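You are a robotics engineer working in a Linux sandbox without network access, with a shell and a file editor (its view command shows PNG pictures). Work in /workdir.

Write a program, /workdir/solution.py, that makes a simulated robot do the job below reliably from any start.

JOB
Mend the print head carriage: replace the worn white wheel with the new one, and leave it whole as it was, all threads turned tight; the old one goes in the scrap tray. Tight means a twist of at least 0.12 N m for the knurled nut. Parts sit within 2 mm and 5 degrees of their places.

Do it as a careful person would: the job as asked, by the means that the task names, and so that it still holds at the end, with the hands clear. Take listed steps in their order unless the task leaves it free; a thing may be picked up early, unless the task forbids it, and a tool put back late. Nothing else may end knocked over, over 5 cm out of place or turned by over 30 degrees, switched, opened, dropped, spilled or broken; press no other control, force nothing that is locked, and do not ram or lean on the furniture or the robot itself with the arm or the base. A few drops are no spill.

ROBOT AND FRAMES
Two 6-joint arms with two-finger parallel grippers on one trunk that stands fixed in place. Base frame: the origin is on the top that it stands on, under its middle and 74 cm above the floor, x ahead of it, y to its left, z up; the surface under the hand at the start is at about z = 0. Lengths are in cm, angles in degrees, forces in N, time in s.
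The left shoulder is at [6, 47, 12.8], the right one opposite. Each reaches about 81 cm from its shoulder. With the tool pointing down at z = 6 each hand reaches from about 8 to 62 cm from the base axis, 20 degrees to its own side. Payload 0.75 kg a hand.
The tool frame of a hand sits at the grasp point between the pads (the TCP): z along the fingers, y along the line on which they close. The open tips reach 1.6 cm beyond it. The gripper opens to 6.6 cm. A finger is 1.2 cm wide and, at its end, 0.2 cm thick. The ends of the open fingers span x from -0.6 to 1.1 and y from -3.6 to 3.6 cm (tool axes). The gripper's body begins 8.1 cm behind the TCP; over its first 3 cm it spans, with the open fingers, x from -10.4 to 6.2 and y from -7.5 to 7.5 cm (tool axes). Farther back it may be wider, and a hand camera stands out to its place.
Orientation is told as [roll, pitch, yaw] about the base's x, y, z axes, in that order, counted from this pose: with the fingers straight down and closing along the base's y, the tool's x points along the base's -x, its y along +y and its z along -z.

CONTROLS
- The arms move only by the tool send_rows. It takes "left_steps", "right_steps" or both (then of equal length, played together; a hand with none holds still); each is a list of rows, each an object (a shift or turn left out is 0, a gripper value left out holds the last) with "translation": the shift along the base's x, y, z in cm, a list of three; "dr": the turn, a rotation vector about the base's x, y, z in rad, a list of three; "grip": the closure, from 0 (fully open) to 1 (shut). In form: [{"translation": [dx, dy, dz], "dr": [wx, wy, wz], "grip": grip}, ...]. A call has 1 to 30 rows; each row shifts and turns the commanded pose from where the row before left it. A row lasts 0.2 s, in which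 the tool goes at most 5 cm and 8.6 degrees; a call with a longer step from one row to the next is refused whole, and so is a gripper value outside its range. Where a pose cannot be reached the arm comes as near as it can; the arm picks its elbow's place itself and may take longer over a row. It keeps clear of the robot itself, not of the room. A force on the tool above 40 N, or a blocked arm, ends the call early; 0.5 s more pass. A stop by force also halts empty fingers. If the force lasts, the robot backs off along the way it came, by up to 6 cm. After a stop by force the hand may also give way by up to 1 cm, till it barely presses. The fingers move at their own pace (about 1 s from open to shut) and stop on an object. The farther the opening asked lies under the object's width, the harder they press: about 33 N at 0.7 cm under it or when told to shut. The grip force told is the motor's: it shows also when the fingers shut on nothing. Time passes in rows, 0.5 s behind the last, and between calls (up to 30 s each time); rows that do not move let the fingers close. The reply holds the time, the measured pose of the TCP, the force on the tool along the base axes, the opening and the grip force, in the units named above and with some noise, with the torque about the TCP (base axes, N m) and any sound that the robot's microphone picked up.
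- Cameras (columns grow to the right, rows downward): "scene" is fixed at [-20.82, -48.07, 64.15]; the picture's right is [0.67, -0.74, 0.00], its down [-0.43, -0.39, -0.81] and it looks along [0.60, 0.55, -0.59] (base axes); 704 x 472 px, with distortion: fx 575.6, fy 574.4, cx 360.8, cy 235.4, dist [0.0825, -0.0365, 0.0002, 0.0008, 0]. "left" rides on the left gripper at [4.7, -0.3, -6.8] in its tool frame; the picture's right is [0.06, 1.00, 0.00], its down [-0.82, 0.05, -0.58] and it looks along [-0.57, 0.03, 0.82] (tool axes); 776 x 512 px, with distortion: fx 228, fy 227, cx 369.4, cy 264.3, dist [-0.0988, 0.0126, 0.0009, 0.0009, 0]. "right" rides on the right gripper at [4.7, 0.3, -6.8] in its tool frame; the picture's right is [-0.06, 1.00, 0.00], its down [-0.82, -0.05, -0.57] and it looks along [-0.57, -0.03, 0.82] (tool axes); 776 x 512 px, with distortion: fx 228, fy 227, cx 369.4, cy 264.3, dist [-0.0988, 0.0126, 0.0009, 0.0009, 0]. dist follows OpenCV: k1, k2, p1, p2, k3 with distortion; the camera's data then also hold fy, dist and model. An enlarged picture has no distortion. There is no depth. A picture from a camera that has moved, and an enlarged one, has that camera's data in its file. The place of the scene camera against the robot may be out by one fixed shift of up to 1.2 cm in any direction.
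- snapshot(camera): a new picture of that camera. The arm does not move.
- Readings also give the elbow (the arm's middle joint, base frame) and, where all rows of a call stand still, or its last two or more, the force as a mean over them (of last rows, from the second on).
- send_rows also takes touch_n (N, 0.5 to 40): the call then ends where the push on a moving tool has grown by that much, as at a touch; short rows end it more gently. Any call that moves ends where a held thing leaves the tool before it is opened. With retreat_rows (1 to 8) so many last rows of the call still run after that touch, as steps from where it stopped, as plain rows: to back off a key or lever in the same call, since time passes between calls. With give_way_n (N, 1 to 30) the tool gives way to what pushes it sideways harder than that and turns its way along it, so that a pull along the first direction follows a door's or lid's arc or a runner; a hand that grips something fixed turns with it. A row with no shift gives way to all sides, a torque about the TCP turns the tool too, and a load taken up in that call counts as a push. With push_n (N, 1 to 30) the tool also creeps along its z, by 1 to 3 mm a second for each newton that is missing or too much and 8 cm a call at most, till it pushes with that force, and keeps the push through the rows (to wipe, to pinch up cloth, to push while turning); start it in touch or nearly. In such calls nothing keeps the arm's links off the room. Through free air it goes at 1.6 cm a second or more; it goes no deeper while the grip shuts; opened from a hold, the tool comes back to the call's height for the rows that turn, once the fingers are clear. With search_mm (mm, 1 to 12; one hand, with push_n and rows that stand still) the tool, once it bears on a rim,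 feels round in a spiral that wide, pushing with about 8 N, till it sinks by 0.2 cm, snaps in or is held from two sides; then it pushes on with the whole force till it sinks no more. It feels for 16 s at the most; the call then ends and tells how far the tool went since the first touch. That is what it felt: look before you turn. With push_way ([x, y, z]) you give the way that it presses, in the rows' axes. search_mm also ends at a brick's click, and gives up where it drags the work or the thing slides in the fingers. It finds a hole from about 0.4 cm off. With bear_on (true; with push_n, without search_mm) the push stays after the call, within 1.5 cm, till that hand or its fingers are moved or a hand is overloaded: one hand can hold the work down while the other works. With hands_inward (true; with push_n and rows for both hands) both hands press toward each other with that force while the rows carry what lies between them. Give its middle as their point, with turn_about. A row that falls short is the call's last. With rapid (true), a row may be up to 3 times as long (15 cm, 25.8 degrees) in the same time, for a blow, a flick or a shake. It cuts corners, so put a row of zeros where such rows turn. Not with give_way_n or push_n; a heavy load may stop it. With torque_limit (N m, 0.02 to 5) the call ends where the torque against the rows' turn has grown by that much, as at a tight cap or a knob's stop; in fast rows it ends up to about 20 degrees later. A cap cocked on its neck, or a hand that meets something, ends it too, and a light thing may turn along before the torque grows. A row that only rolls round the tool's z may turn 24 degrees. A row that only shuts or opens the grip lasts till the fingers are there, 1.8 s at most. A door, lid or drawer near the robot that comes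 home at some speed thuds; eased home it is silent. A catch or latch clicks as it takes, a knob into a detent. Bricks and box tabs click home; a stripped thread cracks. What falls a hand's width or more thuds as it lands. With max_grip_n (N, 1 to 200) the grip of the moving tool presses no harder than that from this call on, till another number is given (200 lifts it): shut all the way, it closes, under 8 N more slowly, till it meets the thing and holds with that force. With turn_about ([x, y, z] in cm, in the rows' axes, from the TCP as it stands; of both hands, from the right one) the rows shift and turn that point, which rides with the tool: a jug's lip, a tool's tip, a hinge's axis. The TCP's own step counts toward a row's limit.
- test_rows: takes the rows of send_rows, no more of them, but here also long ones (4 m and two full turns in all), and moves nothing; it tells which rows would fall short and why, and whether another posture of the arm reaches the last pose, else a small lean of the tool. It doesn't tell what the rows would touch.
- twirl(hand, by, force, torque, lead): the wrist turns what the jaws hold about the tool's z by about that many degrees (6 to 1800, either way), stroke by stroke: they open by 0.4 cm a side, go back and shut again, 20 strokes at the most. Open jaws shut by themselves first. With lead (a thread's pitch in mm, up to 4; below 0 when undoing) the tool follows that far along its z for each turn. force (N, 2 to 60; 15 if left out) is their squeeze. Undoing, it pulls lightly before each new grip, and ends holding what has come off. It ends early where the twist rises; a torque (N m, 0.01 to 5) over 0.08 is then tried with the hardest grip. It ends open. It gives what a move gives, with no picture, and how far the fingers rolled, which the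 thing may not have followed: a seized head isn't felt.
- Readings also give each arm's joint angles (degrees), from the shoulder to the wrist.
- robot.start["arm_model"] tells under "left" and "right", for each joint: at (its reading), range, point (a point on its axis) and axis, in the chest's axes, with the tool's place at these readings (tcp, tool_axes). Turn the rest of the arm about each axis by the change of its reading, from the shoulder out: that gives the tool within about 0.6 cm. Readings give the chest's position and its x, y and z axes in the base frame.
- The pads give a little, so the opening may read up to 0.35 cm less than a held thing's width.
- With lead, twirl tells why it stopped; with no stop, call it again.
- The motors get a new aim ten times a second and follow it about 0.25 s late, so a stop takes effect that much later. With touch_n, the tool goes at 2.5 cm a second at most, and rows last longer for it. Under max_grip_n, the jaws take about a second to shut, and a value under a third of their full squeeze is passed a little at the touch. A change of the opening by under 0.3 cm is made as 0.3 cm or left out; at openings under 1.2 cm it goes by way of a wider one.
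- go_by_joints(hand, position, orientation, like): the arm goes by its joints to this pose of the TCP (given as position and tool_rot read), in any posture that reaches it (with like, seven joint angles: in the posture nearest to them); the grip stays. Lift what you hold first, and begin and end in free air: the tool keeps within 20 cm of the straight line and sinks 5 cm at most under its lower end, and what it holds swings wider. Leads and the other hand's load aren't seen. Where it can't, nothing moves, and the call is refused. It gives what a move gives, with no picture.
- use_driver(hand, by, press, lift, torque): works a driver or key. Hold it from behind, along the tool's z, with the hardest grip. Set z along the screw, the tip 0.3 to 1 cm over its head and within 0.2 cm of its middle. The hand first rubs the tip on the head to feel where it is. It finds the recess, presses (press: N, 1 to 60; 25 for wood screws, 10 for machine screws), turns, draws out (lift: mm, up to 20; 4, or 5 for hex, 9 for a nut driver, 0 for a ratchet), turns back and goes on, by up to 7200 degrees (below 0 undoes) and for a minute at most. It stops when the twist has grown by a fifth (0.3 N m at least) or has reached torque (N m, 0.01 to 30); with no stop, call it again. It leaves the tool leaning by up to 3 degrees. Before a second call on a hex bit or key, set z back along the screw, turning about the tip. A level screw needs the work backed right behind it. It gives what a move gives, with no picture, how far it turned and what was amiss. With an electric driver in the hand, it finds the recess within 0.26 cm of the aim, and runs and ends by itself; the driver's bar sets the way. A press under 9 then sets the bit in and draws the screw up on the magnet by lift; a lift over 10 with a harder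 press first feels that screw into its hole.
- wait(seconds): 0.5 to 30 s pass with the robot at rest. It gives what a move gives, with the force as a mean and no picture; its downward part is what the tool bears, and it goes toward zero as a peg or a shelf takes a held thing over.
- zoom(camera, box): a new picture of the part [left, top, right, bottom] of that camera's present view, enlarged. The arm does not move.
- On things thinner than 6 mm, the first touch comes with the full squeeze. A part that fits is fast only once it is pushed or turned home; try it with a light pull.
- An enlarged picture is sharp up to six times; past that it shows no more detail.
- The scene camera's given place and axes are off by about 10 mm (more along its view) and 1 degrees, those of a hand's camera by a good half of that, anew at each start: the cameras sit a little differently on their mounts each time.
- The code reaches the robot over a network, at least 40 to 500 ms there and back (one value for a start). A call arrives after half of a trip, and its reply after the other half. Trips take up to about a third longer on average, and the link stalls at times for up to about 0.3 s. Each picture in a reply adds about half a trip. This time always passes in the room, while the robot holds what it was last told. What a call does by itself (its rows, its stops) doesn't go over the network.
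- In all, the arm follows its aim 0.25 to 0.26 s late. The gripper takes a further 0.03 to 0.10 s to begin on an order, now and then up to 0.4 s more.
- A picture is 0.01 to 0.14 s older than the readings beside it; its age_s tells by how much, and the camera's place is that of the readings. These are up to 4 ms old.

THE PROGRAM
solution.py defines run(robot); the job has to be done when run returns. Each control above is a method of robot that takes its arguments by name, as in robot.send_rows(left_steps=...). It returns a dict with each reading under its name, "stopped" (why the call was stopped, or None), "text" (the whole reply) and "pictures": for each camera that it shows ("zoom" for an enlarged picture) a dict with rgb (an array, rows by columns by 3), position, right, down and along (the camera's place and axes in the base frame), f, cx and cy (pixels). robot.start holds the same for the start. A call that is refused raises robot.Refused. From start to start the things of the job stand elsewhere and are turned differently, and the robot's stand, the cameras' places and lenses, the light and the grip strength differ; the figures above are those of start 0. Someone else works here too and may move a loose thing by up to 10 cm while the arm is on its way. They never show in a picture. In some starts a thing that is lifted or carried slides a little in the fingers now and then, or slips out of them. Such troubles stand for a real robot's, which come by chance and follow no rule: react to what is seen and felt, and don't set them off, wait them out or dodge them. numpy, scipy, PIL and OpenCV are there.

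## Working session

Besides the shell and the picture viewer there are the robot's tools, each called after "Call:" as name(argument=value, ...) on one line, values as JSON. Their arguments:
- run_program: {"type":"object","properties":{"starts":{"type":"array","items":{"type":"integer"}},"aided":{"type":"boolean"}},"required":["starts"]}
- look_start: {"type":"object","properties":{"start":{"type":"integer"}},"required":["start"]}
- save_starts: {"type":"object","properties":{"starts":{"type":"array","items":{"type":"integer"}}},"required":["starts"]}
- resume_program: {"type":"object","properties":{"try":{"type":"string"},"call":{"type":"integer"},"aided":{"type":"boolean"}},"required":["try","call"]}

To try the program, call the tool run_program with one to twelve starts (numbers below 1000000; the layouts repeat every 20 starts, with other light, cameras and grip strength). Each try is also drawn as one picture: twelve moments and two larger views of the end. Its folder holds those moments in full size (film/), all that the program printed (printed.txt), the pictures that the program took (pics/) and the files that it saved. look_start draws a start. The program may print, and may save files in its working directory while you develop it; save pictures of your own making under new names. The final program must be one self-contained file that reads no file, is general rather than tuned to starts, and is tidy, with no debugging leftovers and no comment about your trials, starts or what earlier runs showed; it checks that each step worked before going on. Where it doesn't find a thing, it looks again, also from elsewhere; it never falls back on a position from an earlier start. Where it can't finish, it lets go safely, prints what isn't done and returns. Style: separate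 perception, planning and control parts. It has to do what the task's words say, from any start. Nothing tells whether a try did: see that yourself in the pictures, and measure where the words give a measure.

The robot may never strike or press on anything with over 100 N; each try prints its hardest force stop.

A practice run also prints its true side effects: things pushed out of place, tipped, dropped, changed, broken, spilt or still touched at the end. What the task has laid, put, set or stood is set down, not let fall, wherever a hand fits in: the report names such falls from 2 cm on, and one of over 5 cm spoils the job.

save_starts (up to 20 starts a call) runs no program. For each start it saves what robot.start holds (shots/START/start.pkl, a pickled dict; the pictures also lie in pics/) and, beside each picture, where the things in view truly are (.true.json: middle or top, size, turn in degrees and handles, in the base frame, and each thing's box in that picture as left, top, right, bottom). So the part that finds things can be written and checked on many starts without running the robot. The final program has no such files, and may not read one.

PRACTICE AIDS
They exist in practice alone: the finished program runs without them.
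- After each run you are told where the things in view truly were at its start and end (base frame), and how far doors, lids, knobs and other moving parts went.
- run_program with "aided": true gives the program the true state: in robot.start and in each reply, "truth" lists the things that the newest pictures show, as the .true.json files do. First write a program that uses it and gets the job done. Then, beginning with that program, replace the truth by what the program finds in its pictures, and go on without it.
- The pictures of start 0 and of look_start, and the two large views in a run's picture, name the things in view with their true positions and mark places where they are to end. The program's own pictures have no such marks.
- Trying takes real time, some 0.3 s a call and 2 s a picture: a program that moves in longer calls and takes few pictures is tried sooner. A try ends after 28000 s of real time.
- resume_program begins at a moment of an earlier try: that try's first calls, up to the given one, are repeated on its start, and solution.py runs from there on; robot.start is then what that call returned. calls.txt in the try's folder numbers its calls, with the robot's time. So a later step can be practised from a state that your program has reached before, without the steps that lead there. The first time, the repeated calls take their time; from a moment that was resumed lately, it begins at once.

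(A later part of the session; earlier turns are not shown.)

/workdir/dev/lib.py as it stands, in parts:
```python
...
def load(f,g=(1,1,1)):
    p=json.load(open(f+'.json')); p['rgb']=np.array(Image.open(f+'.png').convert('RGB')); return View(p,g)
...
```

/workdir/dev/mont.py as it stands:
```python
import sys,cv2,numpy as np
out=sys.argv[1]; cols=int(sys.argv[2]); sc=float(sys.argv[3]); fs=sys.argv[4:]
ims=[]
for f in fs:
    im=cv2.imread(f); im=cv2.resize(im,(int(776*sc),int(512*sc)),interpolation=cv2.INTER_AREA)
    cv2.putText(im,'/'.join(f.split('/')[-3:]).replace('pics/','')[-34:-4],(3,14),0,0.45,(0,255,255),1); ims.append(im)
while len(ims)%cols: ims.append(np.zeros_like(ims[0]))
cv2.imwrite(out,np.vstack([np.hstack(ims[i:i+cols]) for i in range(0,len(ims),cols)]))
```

Call:
run_program(starts=[5,40,1,9], aided=true)

```text
start 5: the program ran to its end; ended at 129 s after 91 calls; force stops 0; side effects: none; picture: runs/011_start5/film.png
truly, at the start (base frame, cm): wheel middle [32.5, -9.0, 0.5], turned -155.0 degrees; wheel middle [27.0, 2.6, 6.0], turned -90.0 degrees; wheel middle [27.0, -2.6, 6.0], turned -90.0 degrees; wheel brace middle [24.0, 0.0, 7.4], turned -90.0 degrees; knurled nut middle [21.0, 0.0, 9.1], turned -90.0 degrees; knurled nut middle [27.0, 2.6, 9.1], turned -90.0 degrees; knurled nut middle [27.0, -2.6, 9.1], turned -90.0 degrees; worn white wheel middle [21.0, 0.0, 6.0], turned -90.0 degrees; scrap top [25.4, 12.3, 0.4], turned 172.0 degrees; scrap tray middle [25.4, 12.3, 1.1], turned 172.0 degrees; carriage leaflet middle [52.0, 4.7, 13.3], turned -81.0 degrees; spare print head middle [24.0, 0.0, 5.3], turned -90.0 degrees; motor pinion middle [29.0, -37.0, 0.7], turned -90.0 degrees; belt pulley middle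 [36.5, -37.5, 0.7], turned -90.0 degrees; double gear middle [21.0, -36.0, 1.2], turned -90.0 degrees; output gear middle [30.0, -45.0, 2.0], turned -90.0 degrees
truly, at the end (base frame, cm): wheel middle [32.5, -9.0, 0.5], turned -155.0 degrees; wheel middle [27.0, 2.6, 6.0], turned -89.0 degrees; wheel middle [27.0, -2.6, 6.0], turned -89.0 degrees; wheel brace middle [24.0, 0.0, 7.4], turned -89.0 degrees; knurled nut middle [22.0, -14.5, 0.7], turned -9.0 degrees; knurled nut middle [27.0, 2.6, 9.1], turned -90.0 degrees; knurled nut middle [27.0, -2.6, 9.1], turned -90.0 degrees; worn white wheel middle [21.0, 0.0, 6.0], turned -90.0 degrees; scrap top [25.4, 12.3, 0.4], turned 172.0 degrees; spare print head middle [24.0, 0.0, 5.3], turned -90.0 degrees; double gear middle [21.0, -36.0, 1.2], turned -90.0 degrees; motor pinion middle [29.0, -37.0, 0.7], turned -90.0 degrees; belt pulley middle [36.5, -37.5, 0.7], turned -90.0 degrees; scrap tray middle [25.4, 12.3, 1.1], turned 172.0 degrees; double gear middle [21.0, -45.0, 1.2], turned -90.0 degrees; output gear middle [30.0, -45.0, 2.0], turned -90.0 degrees
truly, parts that move: motor shaft turns from 0 (shut) to 360 (open) degrees: -0 at the start, -0 to -0 on the way, -0 at the end
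step 1 Mishap('nut 1 does not stand where it was put')

start 40: the program ran to its end; ended at 136 s after 88 calls; force stops 0; side effects: none; picture: runs/011_start40/film.png
truly, at the start (base frame, cm): wheel middle [22.4, -24.5, 0.5], turned 137.0 degrees; wheel middle [27.0, -7.4, 6.0], turned -90.0 degrees; wheel middle [27.0, -12.6, 6.0], turned -90.0 degrees; wheel brace middle [24.0, -10.0, 7.4], turned -90.0 degrees; knurled nut middle [21.0, -10.0, 9.1], turned -90.0 degrees; knurled nut middle [27.0, -7.4, 9.1], turned -90.0 degrees; knurled nut middle [27.0, -12.6, 9.1], turned -90.0 degrees; worn white wheel middle [21.0, -10.0, 6.0], turned -90.0 degrees; scrap top [37.1, -7.6, 0.4], turned 36.0 degrees; spare print head middle [24.0, -10.0, 5.3], turned -90.0 degrees; motor pinion middle [29.0, -47.0, 0.7], turned -90.0 degrees; belt pulley middle [36.5, -47.5, 0.7], turned -90.0 degrees; double gear middle [21.0, -46.0, 1.2], turned -90.0 degrees; scrap tray middle [37.1, -7.6, 1.1], turned 36.0 degrees; output gear middle [30.0, -55.0, 2.0], turned -90.0 degrees; double gear middle [21.0, -55.0, 1.2], turned -90.0 degrees
truly, at the end (base frame, cm): wheel middle [22.4, -24.5, 0.5], turned 137.0 degrees; wheel middle [27.0, -7.4, 6.0], turned -90.0 degrees; wheel middle [27.0, -12.6, 6.0], turned -90.0 degrees; wheel brace middle [24.0, -10.0, 7.4], turned -90.0 degrees; knurled nut middle [21.5, 3.8, 0.7], turned 14.0 degrees; knurled nut middle [27.0, -7.4, 9.1], turned -90.0 degrees; knurled nut middle [27.0, -12.6, 9.1], turned -90.0 degrees; worn white wheel middle [21.0, -10.0, 6.0], turned -90.0 degrees; scrap top [37.1, -7.6, 0.4], turned 36.0 degrees; spare print head middle [24.0, -10.0, 5.3], turned -90.0 degrees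; scrap tray middle [37.1, -7.6, 1.1], turned 36.0 degrees; carriage leaflet middle [56.8, 0.9, 13.3], turned -92.0 degrees
truly, parts that move: motor shaft turns from 0 (shut) to 360 (open) degrees: -0 at the start, -0 to -0 on the way, -0 at the end
step 1 Mishap('nut 1 does not stand where it was put')

start 1: the program ran to its end; ended at 423 s after 246 calls; force stops 2, the hardest at 40 N; side effects: cr nut1 is still touched; cr brace is still touched; picture: runs/011_start1/film.png
truly, at the start (base frame, cm): wheel middle [12.6, -15.8, 0.5], turned 82.0 degrees; wheel middle [27.0, 2.6, 6.0], turned -90.0 degrees; wheel middle [27.0, -2.6, 6.0], turned -90.0 degrees; wheel brace middle [24.0, 0.0, 7.4], turned -90.0 degrees; knurled nut middle [21.0, 0.0, 9.1], turned -90.0 degrees; knurled nut middle [27.0, 2.6, 9.1], turned -90.0 degrees; knurled nut middle [27.0, -2.6, 9.1], turned -90.0 degrees; worn white wheel middle [21.0, 0.0, 6.0], turned -90.0 degrees; scrap top [31.0, 11.8, 0.4], turned 10.0 degrees; scrap tray middle [31.0, 11.8, 1.1], turned 10.0 degrees; spare print head middle [24.0, 0.0, 5.3], turned -90.0 degrees; carriage leaflet middle [53.0, -9.3, 13.3], turned -89.0 degrees; motor pinion middle [29.0, -37.0, 0.7], turned -90.0 degrees; double gear middle [21.0, -36.0, 1.2], turned -90.0 degrees; belt pulley middle [36.5, -37.5, 0.7], turned -90.0 degrees; output gear middle [30.0, -45.0, 2.0], turned -90.0 degrees
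truly, at the end (base frame, cm): wheel middle [12.6, -15.8, 0.5], turned 82.0 degrees; wheel middle [27.9, 2.5, 6.9], turned -88.0 degrees; wheel middle [27.9, -2.7, 6.6], turned -90.0 degrees; wheel brace middle [25.9, -0.3, 9.4], turned -90.0 degrees; knurled nut middle [22.3, -14.4, 0.7], turned -9.0 degrees; knurled nut middle [29.3, 2.3, 9.5], turned -85.0 degrees; knurled nut middle [30.2, -12.8, 0.7], turned 28.0 degrees; worn white wheel middle [22.6, -0.3, 9.6], turned -79.0 degrees; scrap top [31.0, 11.8, 0.4], turned 10.0 degrees; spare print head middle [24.9, -0.2, 7.5], turned -90.0 degrees; scrap tray middle [31.0, 11.8, 1.1], turned 10.0 degrees; double gear middle [21.0, -36.0, 1.2], turned -90.0 degrees; double gear middle [21.0, -45.0, 1.2], turned -90.0 degrees; motor pinion middle [29.0, -37.0, 0.7], turned -90.0 degrees; carriage leaflet middle [53.0, -9.3, 13.3], turned -89.0 degrees; motor shaft middle [22.5, -56.4, 6.9], turned to -0.0 degrees (shut 0.0, open 360.0)
truly, parts that move: motor shaft turns from 0 (shut) to 360 (open) degrees: -0 at the start, -0 to -0 on the way, -0 at the end
step 3 Mishap('the cradle is not seen where it should be')

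start 9: the program ran to its end; ended at 391 s after 233 calls; force stops 0; side effects: cr head tipped; picture: runs/011_start9/film.png
truly, at the start (base frame, cm): wheel middle [21.3, -15.1, 0.5], turned 164.0 degrees; wheel middle [27.0, 2.6, 6.0], turned -90.0 degrees; wheel middle [27.0, -2.6, 6.0], turned -90.0 degrees; wheel brace middle [24.0, 0.0, 7.4], turned -90.0 degrees; knurled nut middle [21.0, 0.0, 9.1], turned -90.0 degrees; knurled nut middle [27.0, 2.6, 9.1], turned -90.0 degrees; knurled nut middle [27.0, -2.6, 9.1], turned -90.0 degrees; worn white wheel middle [21.0, 0.0, 6.0], turned -90.0 degrees; scrap top [26.4, 12.4, 0.4], turned 173.0 degrees; spare print head middle [24.0, 0.0, 5.3], turned -90.0 degrees; scrap tray middle [26.4, 12.4, 1.1], turned 173.0 degrees; carriage leaflet middle [52.8, -0.9, 13.3], turned -93.0 degrees; motor pinion middle [29.0, -37.0, 0.7], turned -90.0 degrees; belt pulley middle [36.5, -37.5, 0.7], turned -90.0 degrees; double gear middle [21.0, -36.0, 1.2], turned -90.0 degrees; output gear middle [30.0, -45.0, 2.0], turned -90.0 degrees
truly, at the end (base frame, cm): wheel middle [21.3, -15.1, 0.5], turned 164.0 degrees; wheel middle [22.8, 5.3, 2.5], turned -53.0 degrees; wheel middle [25.0, 4.1, 7.0], turned -56.0 degrees; wheel brace middle [21.4, 2.6, 5.4], turned -28.0 degrees; knurled nut middle [14.4, -11.7, 0.7], turned -19.0 degrees; knurled nut middle [20.5, 6.5, 4.0], turned -15.0 degrees; knurled nut middle [28.2, -14.4, 0.7], turned 30.0 degrees; worn white wheel middle [21.2, -0.6, 4.8], turned -12.0 degrees; scrap top [26.4, 12.4, 0.4], turned 173.0 degrees; spare print head middle [23.1, 1.7, 4.4], turned -28.0 degrees; scrap tray middle [26.4, 12.4, 1.1], turned 173.0 degrees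; carriage leaflet middle [52.8, -0.9, 13.3], turned -93.0 degrees; double gear middle [21.0, -36.0, 1.2], turned -90.0 degrees; double gear middle [21.0, -45.0, 1.2], turned -90.0 degrees; motor pinion middle [29.0, -37.0, 0.7], turned -90.0 degrees; motor shaft middle [22.5, -56.4, 6.9], turned to -0.0 degrees (shut 0.0, open 360.0)
truly, parts that move: motor shaft turns from 0 (shut) to 360 (open) degrees: -0 at the start, -0 to -0 on the way, -0 at the end
step 3 Mishap('nut 3 is no longer on its stud')
```

```bash
cd /workdir && cat runs/011_start5/notes.txt | cut -c1-260 | head -40; echo; grep -v Traceback runs/011_start1/notes.txt | cut -c1-220 | head -90
```

```text
0 0s === step 0
5 4s fingers left 0.99
8 6s assembly left 0.84 475 [22.71 -1.18  0.58] 0.09 2.98
17 16s fingers right 0.91
20 18s assembly right 0.92 460 [22.87  0.25  0.36] -1.69 3.59
24 22s map [23.98  0.2   0.  ] 0.09 tray [25.53 12.31] wheel [32.38 -8.63] [[32.5, -8.8], [32.4, -8.6], [32.4, -9.0], [32.6, -9.1], [32.1, -8.9], [37.7, -46.2]]
24 22s === step 1
27 27s inspect 1.00 0.97 inn [ 3.  -1.4 -3.9  0.4  0.5 -0.2] car [-0.3 -0.2 -0.1 -0.1 -0.1  0.1] up 0.04
27 27s seated nut 1 0.98 58 [-0.02 -0.01 -0.05] 0.14
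35 38s undo 1.98 None <d nut [21.0, 0.0, 9.1] y-121.0 t0>
41 50s undo 1.98 None <d nut [21.0, -0.1, 9.3] y-151.0 t1>
47 62s undo 1.98 None <d nut [21.0, -0.1, 9.3] y178.0 t0>
52 72s undo 1.98 None <d nut [21.0, 0.0, 9.3] y147.0 t0>
54 74s inspect 1.00 0.95 inn [ 0.8 -0.4 -0.2  0.3  0.4 -0.1] car [-0.   0.2  0.2 -0.1 -0.1 -0.2] up 0.05
54 74s seated nut 1 0.90 53 [-0.01  0.    0.26] 0.11
58 84s undo 1.98 None <d nut [21.0, 0.1, 9.4] y116.0 t0>
64 96s undo 1.98 None <d nut [21.0, 0.0, 9.5] y85.0 t0>
72 109s undo 1.98 None <d nut [21.0, 0.0, 9.7] y51.0 t2>
74 110s inspect 0.90 0.95 inn [ 0.5 -0.1  0.   0.1  0.3 -0. ] car [-0.1 -0.   0.1 -0.  -0.1  0.4] up 0.03
74 110s seated nut 1 0.88 53 [-0.   -0.    0.45] 0.04
77 113s shut nut 1 1.98 32.80
80 115s inspect 1.00 0.95 inn [ 0.4 -0.2 -0.1  0.1  0.2 -0. ] car [-0.  -0.1  0.1  0.  -0.1  0.5] up 0.04
80 115s lifted [-0.1 -0.4  1.5 -0.   0.2 -0. ] <d nut [21.0, -0.1, 9.7] y49.0 t0>
84 118s inspect 0.99 0.96 inn [0.5 0.1 0.3 0.1 0.2 0. ] car [-0.  -0.2  0.   0.  -0.   0.5] up 0.02
84 118s held nut 1 0.77 37 [-0.1 -0.   0.3  0.1  0.4  0. ] [ 0.02 -0.    2.12] 0.60
84 118s lay nut 1 [ 22.   -14.     2.12] -179.91 0.60 room 2.97
87 126s down [-1.  -1.3 -0.5 -0.3 -0.1  0.2] <d nut [22.0, -14.5, 0.7] y-9.0 t0>
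91 129s examine nut 1 0.38 44 [ 21.63 -14.12  -0.66] 0.41
91 129s examine failed nut 1 [(array([ 21.86, -14.16]), np.float64(4.280000000000001))]
91 129s Traceback (most recent call last):
  File "solution.py", line 1482, in run
    note('=== step',k); step()
                        ~~~~^^
  File "solution.py", line 1421, in <lambda>
    return [self.survey, *[lambda nut=nut: self.take_off_nut(nut) for nut in bench.nuts], self.take_off_brace,
                                           ~~~~~~~~~~~~~~~~~^^^^^
  File "solution.py", line 1372, in take_off_nut
    self.set_aside(nut)
    ~~~~~~~~~~~~~~^^^^^
  File "solution.py", line 1268, in set_aside

0 0s === step 0
5 5s fingers left 0.91
8 7s assembly left 0.88 487 [22.36 -0.68 -0.24] -2.28 1.71
17 19s fingers right 0.92
20 21s assembly right 0.87 418 [26.14  1.78 -0.22] 0.93 4.71
24 26s map [23.19  0.02  0.  ] -2.28 tray [30.82 12.02] wheel [ 11.27 -15.52] [[11.3, -15.5], [11.0, -15.4], [11.0, -15.6]]
24 26s === step 1
27 31s inspect 0.98 0.96 inn [ 4.6 -0.  -4.3 -0.1 -0.1  0.1] car [-0.  -0.1  0.  -0.1  0.   0.1] up 0.02
27 31s seated nut 1 1.00 62 [-0.   -0.   -0.03] 0.01
39 48s undo 1.98 None <d nut [21.0, 0.0, 9.1] y-122.0 t0>
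44 60s undo 1.98 None <d nut [21.0, 0.0, 9.2] y-153.0 t0>
49 72s undo 1.98 None <d nut [21.0, 0.1, 9.3] y175.0 t1>
56 85s undo 1.98 None <d nut [21.0, 0.0, 9.3] y144.0 t0>
58 86s inspect 0.99 0.97 inn [ 0.1 -0.2  0.2 -0.1  0.  -0. ] car [-0.2 -0.   0.1 -0.   0.1  0.4] up 0.03
58 86s seated nut 1 0.91 52 [ 0.   -0.01  0.26] 0.09
62 97s undo 1.98 None <d nut [21.0, 0.0, 9.4] y112.0 t0>
67 108s undo 1.96 None <d nut [21.0, 0.1, 9.5] y80.0 t1>
73 122s undo 1.96 None <d nut [21.0, 0.0, 9.5] y48.0 t1>
75 123s inspect 0.99 0.97 inn [-0.2  0.2  0.1 -0.   0.   0. ] car [-0.3 -0.3  0.1 -0.1  0.  -0.2] up 0.03
75 123s seated nut 1 0.91 53 [-0.01  0.01  0.43] 0.13
79 128s shut nut 1 1.96 33.00
82 130s inspect 0.98 0.98 inn [-0.1  0.   0.3  0.1 -0.   0. ] car [-0.6 -0.4  0.1  0.   0.1  0.1] up 0.04
82 130s lifted [-0.2 -0.9  2.6 -0.   0.1  0. ] <d nut [20.9, -0.1, 9.8] y49.0 t0>
86 133s inspect 1.00 0.91 inn [ 0.1 -0.   0.1 -0.1 -0.   0.1] car [-0.6 -0.3  0.1  0.   0.   0.1] up 0.05
86 133s held nut 1 0.83 29 [-0.6  0.   0.4  0.1  0.3 -0. ] [-0.07  0.    2.14] 0.44
86 133s lay nut 1 [ 21.08 -14.01   2.14] 177.72 0.44 room 2.96
89 142s down [-0.3 -2.4  0.5 -0.3 -0.1 -0.1] <d nut [22.4, -14.3, 0.7] y-9.0 t0>
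93 146s examine nut 1 0.91 113 [ 20.98 -14.27   0.12] 0.46
93 146s === step 2
97 158s inspect 0.99 0.90 inn [-0.1  0.3 -0.4  0.  -0.1 -0.1] car [-0.5 -0.3  0.3  0.1  0.1  0.1] up 0.07
97 158s seated nut 2 0.90 56 [ 0.   -0.   -0.04] 0.04
102 168s undo 1.96 None <d nut [27.0, -2.6, 9.1] y-120.0 t0>
110 182s undo 1.96 None <d nut [27.0, -2.6, 9.2] y-151.0 t0>
115 194s undo 1.96 None <d nut [27.1, -2.6, 9.3] y-179.0 t0>
121 207s undo 1.96 None <d nut [27.1, -2.5, 9.4] y151.0 t1>
123 208s inspect 1.00 0.86 inn [ 0.9 -0.4  0.1  0.   0.3  0.1] car [0.1 0.2 0.  0.  0.  0.2] up 0.01
123 208s seated nut 2 0.91 61 [-0.   -0.    0.25] 0.10
127 219s undo 1.96 None <d nut [27.0, -2.6, 9.4] y121.0 t0>
131 229s undo 1.93 None <d nut [27.0, -2.6, 9.5] y92.0 t0>
135 240s undo 1.93 None <d nut [27.1, -2.6, 9.7] y62.0 t1>
137 241s inspect 0.99 0.85 inn [ 0.6  0.2 -0.2  0.1  0.4  0. ] car [ 0.6 -0.   0.1  0.1  0.1  0.3] up 0.03
137 241s seated nut 2 0.92 59 [ 0.   -0.01  0.45] 0.12
142 247s shut nut 2 1.93 33.40
145 249s inspect 1.00 0.87 inn [ 0.3 -0.2 -0.4  0.   0.4  0.1] car [ 0.7  0.1 -0.   0.1  0.1 -0.1] up 0.01
145 249s lifted [-0.3 -0.5  4.7 -0.   0.1 -0. ] <d nut [27.0, -2.7, 10.0] y63.0 t0>
148 252s inspect 0.99 0.88 inn [ 0.8 -0.1 -0.   0.   0.4 -0. ] car [ 0.5  0.1 -0.   0.1  0.1  0. ] up 0.01
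148 252s held nut 2 0.89 58 [-0.8 -0.   0.6  0.   0.4  0. ] [-0.03 -0.    1.85] 0.38
148 252s lay nut 2 [ 29.04 -12.99   1.85] -167.28 0.38 room 1.84
151 259s down [-0.2 -0.9 -0.3  0.3 -0.1  0.3] <d nut [30.3, -12.8, 0.7] y28.0 t0>
155 263s examine nut 2 0.90 112 [ 29.04 -13.05   0.07] 0.48
155 263s === step 3
161 281s inspect 0.96 0.87 inn [-7.5 -0.5 -3.7 -0.   0.9 -0.1] car [ 0.3 -0.1  0.1 -0.   0.   0.2] up 0.02
161 281s seated nut 3 0.85 60 [-0.01 -0.01 -0.02] 0.16
170 298s undo 0.00 stopped in row 15 (left hand): the held thing left the tool; the commanded pose is now the measured one <d nut [27.0, 2.6, 9.1] y-90.0 t0>
178 313s undo 0.00 None <brace [25.8, -0.2, 9.2] y-90.0 t27>
186 326s undo 0.00 stopped in row 11 (left hand): the held thing left the tool; the commanded pose is now the measured one <d nut [26.7, 4.3, 9.6] y-90.0 t22>
194 340s undo 0.00 stopped in row 7 (left hand): the held thing left the tool; the commanded pose is now the measured one <d nut [27.2, 2.6, 9.1] y-88.0 t2>
196 341s inspect 0.99 0.78 inn [-0.2  0.3 -0.2 -0.5 -0.1 -0.1] car [-0.1  0.2  0.2  0.2  0.1 -0. ] up 0.07
196 341s seated nut 3 1.00 60 [-0.   -0.03 -0.03] 0.35
203 353s undo 0.99 stopped in row 13 (left hand): the force on the tool passed its limit at 40 N (the readings are from after the stop); the commanded pose is now the measured one <d nut [27.0, 2.5, 9.1] y-90.0 t0>
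209 364s undo 0.00 stopped in row 6 (left hand): the held thing left the tool; the commanded pose is now the measured one <d nut [27.0, 3.0, 9.2] y-89.0 t5>
217 377s undo 0.00 stopped in row 14 (left hand): the held thing left the tool; the commanded pose is now the measured one <d nut [27.0, 2.6, 9.1] y-90.0 t0>
219 378s inspect 0.99 0.68 inn [ 1.2  0.8  0.1 -0.   0.6 -0. ] car [ 0.  -0.3  0.   0.   0.1 -0.1] up -0.05
219 378s seated nut 3 0.97 75 [-0.01 -0.01  0.04] 0.25
226 391s undo 0.97 stopped in row 13 (left hand): the force on the tool passed its limit at 40 N (the readings are from after the stop); the commanded pose is now the measured one <d nut [27.0, 2.5, 9.1] y-90.0 t1>
228 392s inspect 0.97 0.82 inn [ 0.   0.9 -0.1 -0.5  0.3  0. ] car [-0.3 -0.6  0.  -0.1  0.   0.4] up 0.03
228 392s seated nut 3 1.00 76 [-0.01 -0.01  0.  ] 0.22
235 406s undo 0.00 stopped in row 14 (left hand): the held thing left the tool; the commanded pose is now the measured one <d nut [27.0, 2.6, 9.1] y-90.0 t0>
237 407s inspect 0.98 0.86 inn [ 0.8 -0.  -0.2  0.1  0.3 -0.1] car [-0.2 -0.1 -0.   0.   0.1 -0.1] up -0.01
237 407s seated nut 3 0.99 75 [-0.01 -0.01  0.03] 0.25
244 421s undo 0.00 None <brace [26.1, -0.1, 9.3] y-90.0 t31>
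246 423s inspect failed 0.28 0.44 105
  File "solution.py", line 1482, in run
    note('=== step',k); step()
                        ~~~~^^
  File "solution.py", line 1421, in <lambda>
    return [self.survey, *[lambda nut=nut: self.take_off_nut(nut) for nut in bench.nuts], self.take_off_brace,
                                           ~~~~~~~~~~~~~~~~~^^^^^
  File "solution.py", line 1370, in take_off_nut
    self.unscrew(nut)
    ~~~~~~~~~~~~^^^^^
  File "solution.py", line 1217, in unscrew
    if not self.eyes.gauge_seated(arm, self.eyes.inspect(arm), nut):
                                       ~~~~~~~~~~~~~~~~~^^^^^
  File "solution.py", line 982, in inspect
    raise Mishap("the cradle is not seen where it should be")
<run_path>.Mishap: the cradle is not seen where it should be
```

```bash
cd /workdir && cut -c1-220 runs/011_start9/notes.txt | tail -62
```

```text
71 113s undo 1.95 None <d nut [21.0, 0.0, 9.5] y91.0 t0>
76 125s undo 1.95 None <d nut [21.0, 0.1, 9.6] y62.0 t3>
78 126s inspect 0.99 0.83 inn [ 0.2  0.1  0.2 -0.   0.2  0. ] car [-0.4  0.2  0.  -0.  -0.  -0.3] up 0.02
78 126s seated nut 1 0.93 53 [-0.01  0.    0.44] 0.14
82 131s shut nut 1 1.95 32.90
85 133s inspect 0.99 0.84 inn [ 0.3 -0.1  0.3  0.   0.2 -0. ] car [-0.4  0.2  0.  -0.   0.  -0.1] up 0.01
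85 133s lifted [ 0.1  0.3  3.3  0.   0.  -0. ] <d nut [21.0, 0.1, 9.9] y64.0 t0>
89 136s inspect 1.00 0.81 inn [ 0.2  0.   0.3 -0.   0.2  0. ] car [-0.4  0.1 -0.   0.  -0.  -0.2] up -0.00
89 136s held nut 1 0.86 31 [-0.4 -0.   0.9  0.   0.1 -0. ] [-0.06 -0.    2.12] 0.33
89 136s lay nut 1 [ 14.06 -11.04   2.12] 148.45 0.33 room 2.16
92 145s down [ 0.3  0.4 -0.6  0.  -0.  -0.2] <d nut [14.4, -11.7, 0.7] y-19.0 t0>
96 149s examine nut 1 0.91 115 [ 14.05 -11.    -0.06] 0.47
96 149s === step 2
100 160s inspect 1.00 0.88 inn [ 0.1 -0.1 -0.5  0.   0.  -0.1] car [-0.3  0.2  0.2  0.   0.  -0.1] up 0.04
100 160s seated nut 2 0.89 55 [-0.   -0.   -0.04] 0.01
112 177s undo 1.93 None <d nut [27.1, -2.6, 9.1] y-121.0 t1>
117 188s undo 1.93 None <d nut [27.0, -2.6, 9.2] y-152.0 t0>
122 200s undo 1.93 None <d nut [27.0, -2.6, 9.3] y177.0 t0>
127 211s undo 1.93 None <d nut [27.0, -2.6, 9.3] y146.0 t0>
129 212s inspect 0.95 0.85 inn [ 0.9  0.  -0.1  0.   0.4  0. ] car [-0.4 -0.4 -0.   0.   0.1 -0.2] up 0.01
129 212s seated nut 2 0.92 60 [ 0.   -0.01  0.25] 0.10
133 223s undo 1.93 None <d nut [27.0, -2.6, 9.4] y116.0 t1>
140 237s undo 1.93 None <d nut [27.0, -2.6, 9.5] y87.0 t1>
145 248s undo 1.95 None <d nut [27.0, -2.6, 9.6] y56.0 t2>
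147 249s inspect 0.99 0.84 inn [ 0.4 -0.2 -0.1 -0.1  0.3 -0. ] car [-0.5  0.  -0.2  0.   0.1 -0.1] up -0.03
147 249s seated nut 2 0.94 65 [-0.    0.    0.45] 0.07
153 256s shut nut 2 1.93 32.50
156 258s inspect 0.99 0.78 inn [ 0.7  0.   0.   0.   0.3 -0. ] car [-0.6  0.6 -0.   0.   0.1 -0.4] up -0.01
156 258s lifted [-0.3  0.1  1.5  0.   0.1 -0. ] <d nut [26.9, -2.5, 9.7] y59.0 t0>
160 261s inspect 1.00 0.78 inn [ 0.5 -0.4  0.5 -0.2  0.1 -0.1] car [-0.4  0.5 -0.   0.1  0.1 -0.3] up -0.01
160 261s held nut 2 0.98 52 [-0.1 -0.1  0.7  0.   0.5 -0. ] [-0.16 -0.01  2.44] 0.16
160 261s lay nut 2 [ 28.17 -13.97   2.44] -166.55 0.16 room 2.82
164 269s down [-0.6  0.2  0.1 -0.1  0.   0.1] <d nut [28.3, -14.2, 0.7] y29.0 t0>
168 273s examine nut 2 0.90 114 [ 27.88 -14.13   0.01] 0.33
168 273s === step 3
174 291s inspect 0.97 0.75 inn [-3.3  0.8 -4.4  0.2  0.   0. ] car [-0.5  0.1 -0.  -0.   0.1 -0.1] up 0.02
174 291s seated nut 3 0.87 59 [ 0.01  0.03 -0.09] 0.38
186 309s undo 0.00 stopped in row 10 (left hand): the held thing left the tool; the commanded pose is now the measured one <d nut [26.9, 4.4, 9.3] y-90.0 t22>
194 322s undo 0.00 stopped in row 8 (left hand): the held thing left the tool; the commanded pose is now the measured one <d nut [27.4, 2.6, 9.1] y-90.0 t4>
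201 332s undo 0.00 stopped in row 6 (left hand): the held thing left the tool; the commanded pose is now the measured one <d nut [27.2, 3.0, 9.2] y-89.0 t5>
209 345s undo 0.00 stopped in row 14 (left hand): the held thing left the tool; the commanded pose is now the measured one <d nut [27.0, 2.6, 9.1] y-90.0 t0>
211 347s inspect 0.99 0.65 inn [ 0.4 -0.5 -0.   0.   0.2 -0. ] car [-0.1 -0.1  0.1  0.   0.1  0. ] up 0.04
211 347s seated nut 3 1.00 76 [ 0.01 -0.02 -0.03] 0.21
218 361s undo 0.00 None <d nut [27.5, 2.6, 9.2] y-86.0 t6>
226 377s undo 0.00 None <wheel [25.0, 4.1, 7.0] y-56.0 t61>
231 389s undo 0.00 None <wheel [25.0, 4.1, 7.0] y-56.0 t61>
233 390s inspect 0.91 0.06 inn [-0.3 -0.1 -0.1  0.1 -0.1 -0. ] car [ 0.2 -0.1 -0.   0.   0.  -0.2] up 0.02
233 390s seated nut 3 0.07 5 [0.   0.   0.17] 0.00
233 390s Traceback (most recent call last):
  File "solution.py", line 1482, in run
    note('=== step',k); step()
                        ~~~~^^
  File "solution.py", line 1421, in <lambda>
    return [self.survey, *[lambda nut=nut: self.take_off_nut(nut) for nut in bench.nuts], self.take_off_brace,
                                           ~~~~~~~~~~~~~~~~~^^^^^
  File "solution.py", line 1370, in take_off_nut
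    self.unscrew(nut)
    ~~~~~~~~~~~~^^^^^
  File "solution.py", line 1218, in unscrew
    raise Mishap(nut.name + " is no longer on its stud")
<run_path>.Mishap: nut 3 is no longer on its stud
```

```bash
cd /workdir && ls runs/011_start1/*.jpg | tr '\n' ' '; python3 dev/mont.py view/a.png 2 0.8 runs/011_start1/v0005_fingers.jpg runs/011_start1/v0161_inspect.jpg runs/011_start1/v0196_inspect.jpg runs/011_start1/v0219_inspect.jpg; sed -n 160,172p runs/011_start1/calls.txt | cut -c1-250
```

```text
runs/011_start1/v0005_fingers.jpg runs/011_start1/v0008_assembly.jpg runs/011_start1/v0017_fingers.jpg runs/011_start1/v0020_assembly.jpg runs/011_start1/v0027_inspect.jpg runs/011_start1/v0058_inspect.jpg runs/011_start1/v0075_inspect.jpg runs/011_start1/v0082_inspect.jpg runs/011_start1/v0086_inspect.jpg runs/011_start1/v0093_examine.jpg runs/011_start1/v0097_inspect.jpg runs/011_start1/v0123_inspect.jpg runs/011_start1/v0137_inspect.jpg runs/011_start1/v0145_inspect.jpg runs/011_start1/v0148_inspect.jpg runs/011_start1/v0155_examine.jpg runs/011_start1/v0161_inspect.jpg runs/011_start1/v0196_inspect.jpg runs/011_start1/v0219_inspect.jpg runs/011_start1/v0228_inspect.jpg runs/011_start1/v0237_inspect.jpg runs/011_start1/v0246_inspect.jpg 160 281.3 s send_rows
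161 281.6 s zoom
162 283.2 s send_rows
163 284.8 s send_rows
164 285.8 s send_rows
165 286.8 s send_rows
166 287.8 s send_rows
167 291.6 s send_rows
168 292.6 s send_rows
169 293.8 s send_rows
170 297.9 s send_rows
171 299.3 s send_rows
172 302.9 s send_rows
```

View /workdir/view/a.png

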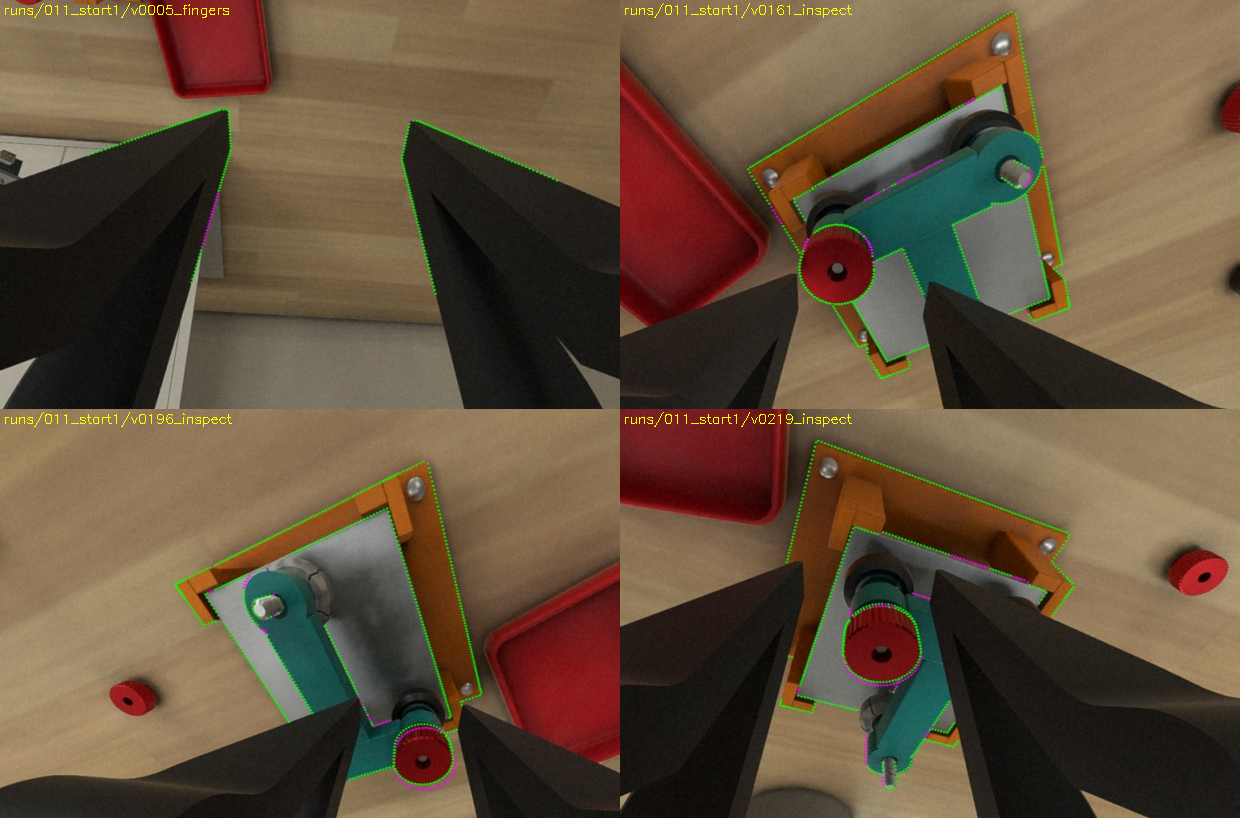

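```bash
cd /workdir && python3 dev/mont.py view/a.png 2 0.8 runs/011_start1/v0017_fingers.jpg runs/011_start1/v0058_inspect.jpg runs/011_start1/v0082_inspect.jpg runs/011_start1/v0145_inspect.jpg;  python3 - <<'E'
import pickle,numpy as np
s,c=pickle.load(open('runs/011_start1/log.pkl','rb'))
for x in c[158:180]:
    r=x[3]
    print(x[0],x[1],len(x[2].get('left_steps',[])),{k:r.get('left_'+k) for k in('position','tool_rot','grip_width','joint angles','ft_force')},(r['stopped'] or '')[:40])
E
```

```text
159 send_rows 3 {'position': [26.21, 2.36, 12.38], 'tool_rot': [1.5, -0.6, 148.3], 'grip_width': 6.6, 'joint angles': [65.0, 27.6, 0.0, 70.5, 1.6, 81.5, -147.0], 'ft_force': [0.5, 0.4, 2.5]} 
160 send_rows 1 {'position': [26.16, 2.37, 12.04], 'tool_rot': [1.6, -0.7, 148.2], 'grip_width': 3.29, 'joint angles': [65.0, 27.7, 0.0, 71.1, 1.8, 80.8, -147.1], 'ft_force': [2.3, -5.0, 2.4]} 
161 zoom 0 {'position': None, 'tool_rot': None, 'grip_width': None, 'joint angles': None, 'ft_force': None} 
162 send_rows 2 {'position': [26.86, 2.69, 12.37], 'tool_rot': [1.5, -0.7, 148.6], 'grip_width': 3.29, 'joint angles': [64.1, 27.7, 0.0, 70.5, 1.7, 81.6, -147.6], 'ft_force': [-2.6, 2.7, -4.0]} 
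163 send_rows 4 {'position': [27.09, 2.59, 10.24], 'tool_rot': [1.4, -0.2, 148.4], 'grip_width': 3.29, 'joint angles': [64.1, 28.6, 0.0, 73.1, 1.3, 77.7, -147.8], 'ft_force': [0.8, -0.7, 2.8]} 
164 send_rows 1 {'position': [26.99, 2.75, 9.88], 'tool_rot': [1.2, -0.5, 148.4], 'grip_width': 3.29, 'joint angles': [64.1, 28.6, 0.0, 73.8, 1.3, 77.3, -147.8], 'ft_force': [6.0, -9.9, 0.0]} 
165 send_rows 1 {'position': [26.97, 2.77, 9.89], 'tool_rot': [1.2, -0.5, 148.5], 'grip_width': 3.29, 'joint angles': [64.1, 28.6, 0.0, 73.9, 1.3, 77.3, -147.7], 'ft_force': [6.1, -11.2, 0.0]} 
166 send_rows 1 {'position': [26.93, 2.79, 9.97], 'tool_rot': [1.2, -0.5, 148.5], 'grip_width': 3.29, 'joint angles': [64.1, 28.5, 0.0, 73.9, 1.3, 77.4, -147.7], 'ft_force': [5.7, -10.1, -1.4]} 
167 send_rows 15 {'position': [26.73, 2.56, 10.11], 'tool_rot': [1.6, 0.5, 100.5], 'grip_width': 3.29, 'joint angles': [64.3, 28.7, 0.0, 73.2, 1.7, 78.0, 164.4], 'ft_force': [2.5, -6.6, 0.6]} 
168 send_rows 1 {'position': [26.91, 2.71, 9.92], 'tool_rot': [1.6, 0.5, 101.0], 'grip_width': 3.29, 'joint angles': [64.0, 28.6, 0.0, 73.7, 1.7, 77.5, 164.7], 'ft_force': [5.0, -11.8, -0.1]} 
169 send_rows 1 {'position': [26.91, 2.75, 9.93], 'tool_rot': [1.6, 0.5, 101.0], 'grip_width': 1.93, 'joint angles': [64.0, 28.5, 0.0, 73.8, 1.7, 77.5, 164.6], 'ft_force': [5.4, -12.1, 0.3]} 
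170 send_rows 16 {'position': [28.42, 3.16, 10.22], 'tool_rot': [0.9, 0.1, 167.0], 'grip_width': 0.0, 'joint angles': [62.7, 28.7, 0.0, 73.1, 0.5, 77.5, -130.4], 'ft_force': [0.0, -1.5, 0.6]} stopped in row 15 (left hand): the held 
171 send_rows 1 {'position': [28.48, 3.15, 10.21], 'tool_rot': [1.0, 0.1, 167.3], 'grip_width': 3.29, 'joint angles': [62.6, 28.6, 0.0, 73.1, 0.6, 77.4, -130.3], 'ft_force': [1.0, -0.7, 2.0]} 
172 send_rows 14 {'position': [27.84, 3.04, 10.11], 'tool_rot': [0.9, 0.6, 101.5], 'grip_width': 3.29, 'joint angles': [63.2, 28.7, 0.0, 73.2, 1.1, 77.8, 164.4], 'ft_force': [-4.6, 7.2, -0.8]} 
173 send_rows 2 {'position': [27.21, 2.94, 10.07], 'tool_rot': [0.9, 0.4, 102.0], 'grip_width': 3.31, 'joint angles': [63.9, 28.4, 0.0, 73.7, 1.0, 77.7, 165.7], 'ft_force': [5.1, -9.0, 1.4]} 
174 send_rows 1 {'position': [26.99, 2.88, 10.13], 'tool_rot': [1.3, 0.5, 102.0], 'grip_width': 3.31, 'joint angles': [64.0, 28.2, 0.0, 73.9, 1.5, 77.6, 165.6], 'ft_force': [5.3, -9.3, 1.1]} 
175 send_rows 1 {'position': [26.95, 2.87, 10.13], 'tool_rot': [1.3, 0.5, 101.9], 'grip_width': 3.29, 'joint angles': [64.1, 28.2, 0.0, 73.9, 1.4, 77.6, 165.6], 'ft_force': [1.2, 2.1, 1.7]} 
176 send_rows 1 {'position': [26.95, 2.86, 10.12], 'tool_rot': [1.1, 0.5, 101.8], 'grip_width': 3.29, 'joint angles': [64.1, 28.2, 0.0, 73.9, 1.3, 77.6, 165.6], 'ft_force': [-0.8, 4.2, 0.8]} 
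177 send_rows 1 {'position': [26.12, 2.44, 10.17], 'tool_rot': [1.2, 0.7, 100.7], 'grip_width': 0.0, 'joint angles': [65.1, 28.2, 0.0, 73.9, 1.4, 77.5, 165.4], 'ft_force': [-2.1, 2.3, 1.5]} 
178 send_rows 16 {'position': [27.9, 4.11, 10.54], 'tool_rot': [-0.1, -1.2, 133.4], 'grip_width': 0.0, 'joint angles': [62.9, 27.7, 0.0, 74.1, 0.2, 79.4, -163.9], 'ft_force': [-3.5, 14.7, 8.0]} 
179 send_rows 1 {'position': [26.98, 2.82, 10.49], 'tool_rot': [1.1, 0.6, 131.5], 'grip_width': 3.29, 'joint angles': [64.2, 27.7, 0.0, 74.1, 0.9, 77.3, -164.5], 'ft_force': [-1.5, 4.3, 1.4]} 
180 send_rows 16 {'position': [27.36, 3.52, 10.23], 'tool_rot': [0.7, -0.2, 101.1], 'grip_width': 3.31, 'joint angles': [63.6, 27.7, 0.0, 74.6, 0.7, 78.0, 164.5], 'ft_force': [-5.0, 9.0, -3.2]} 
```

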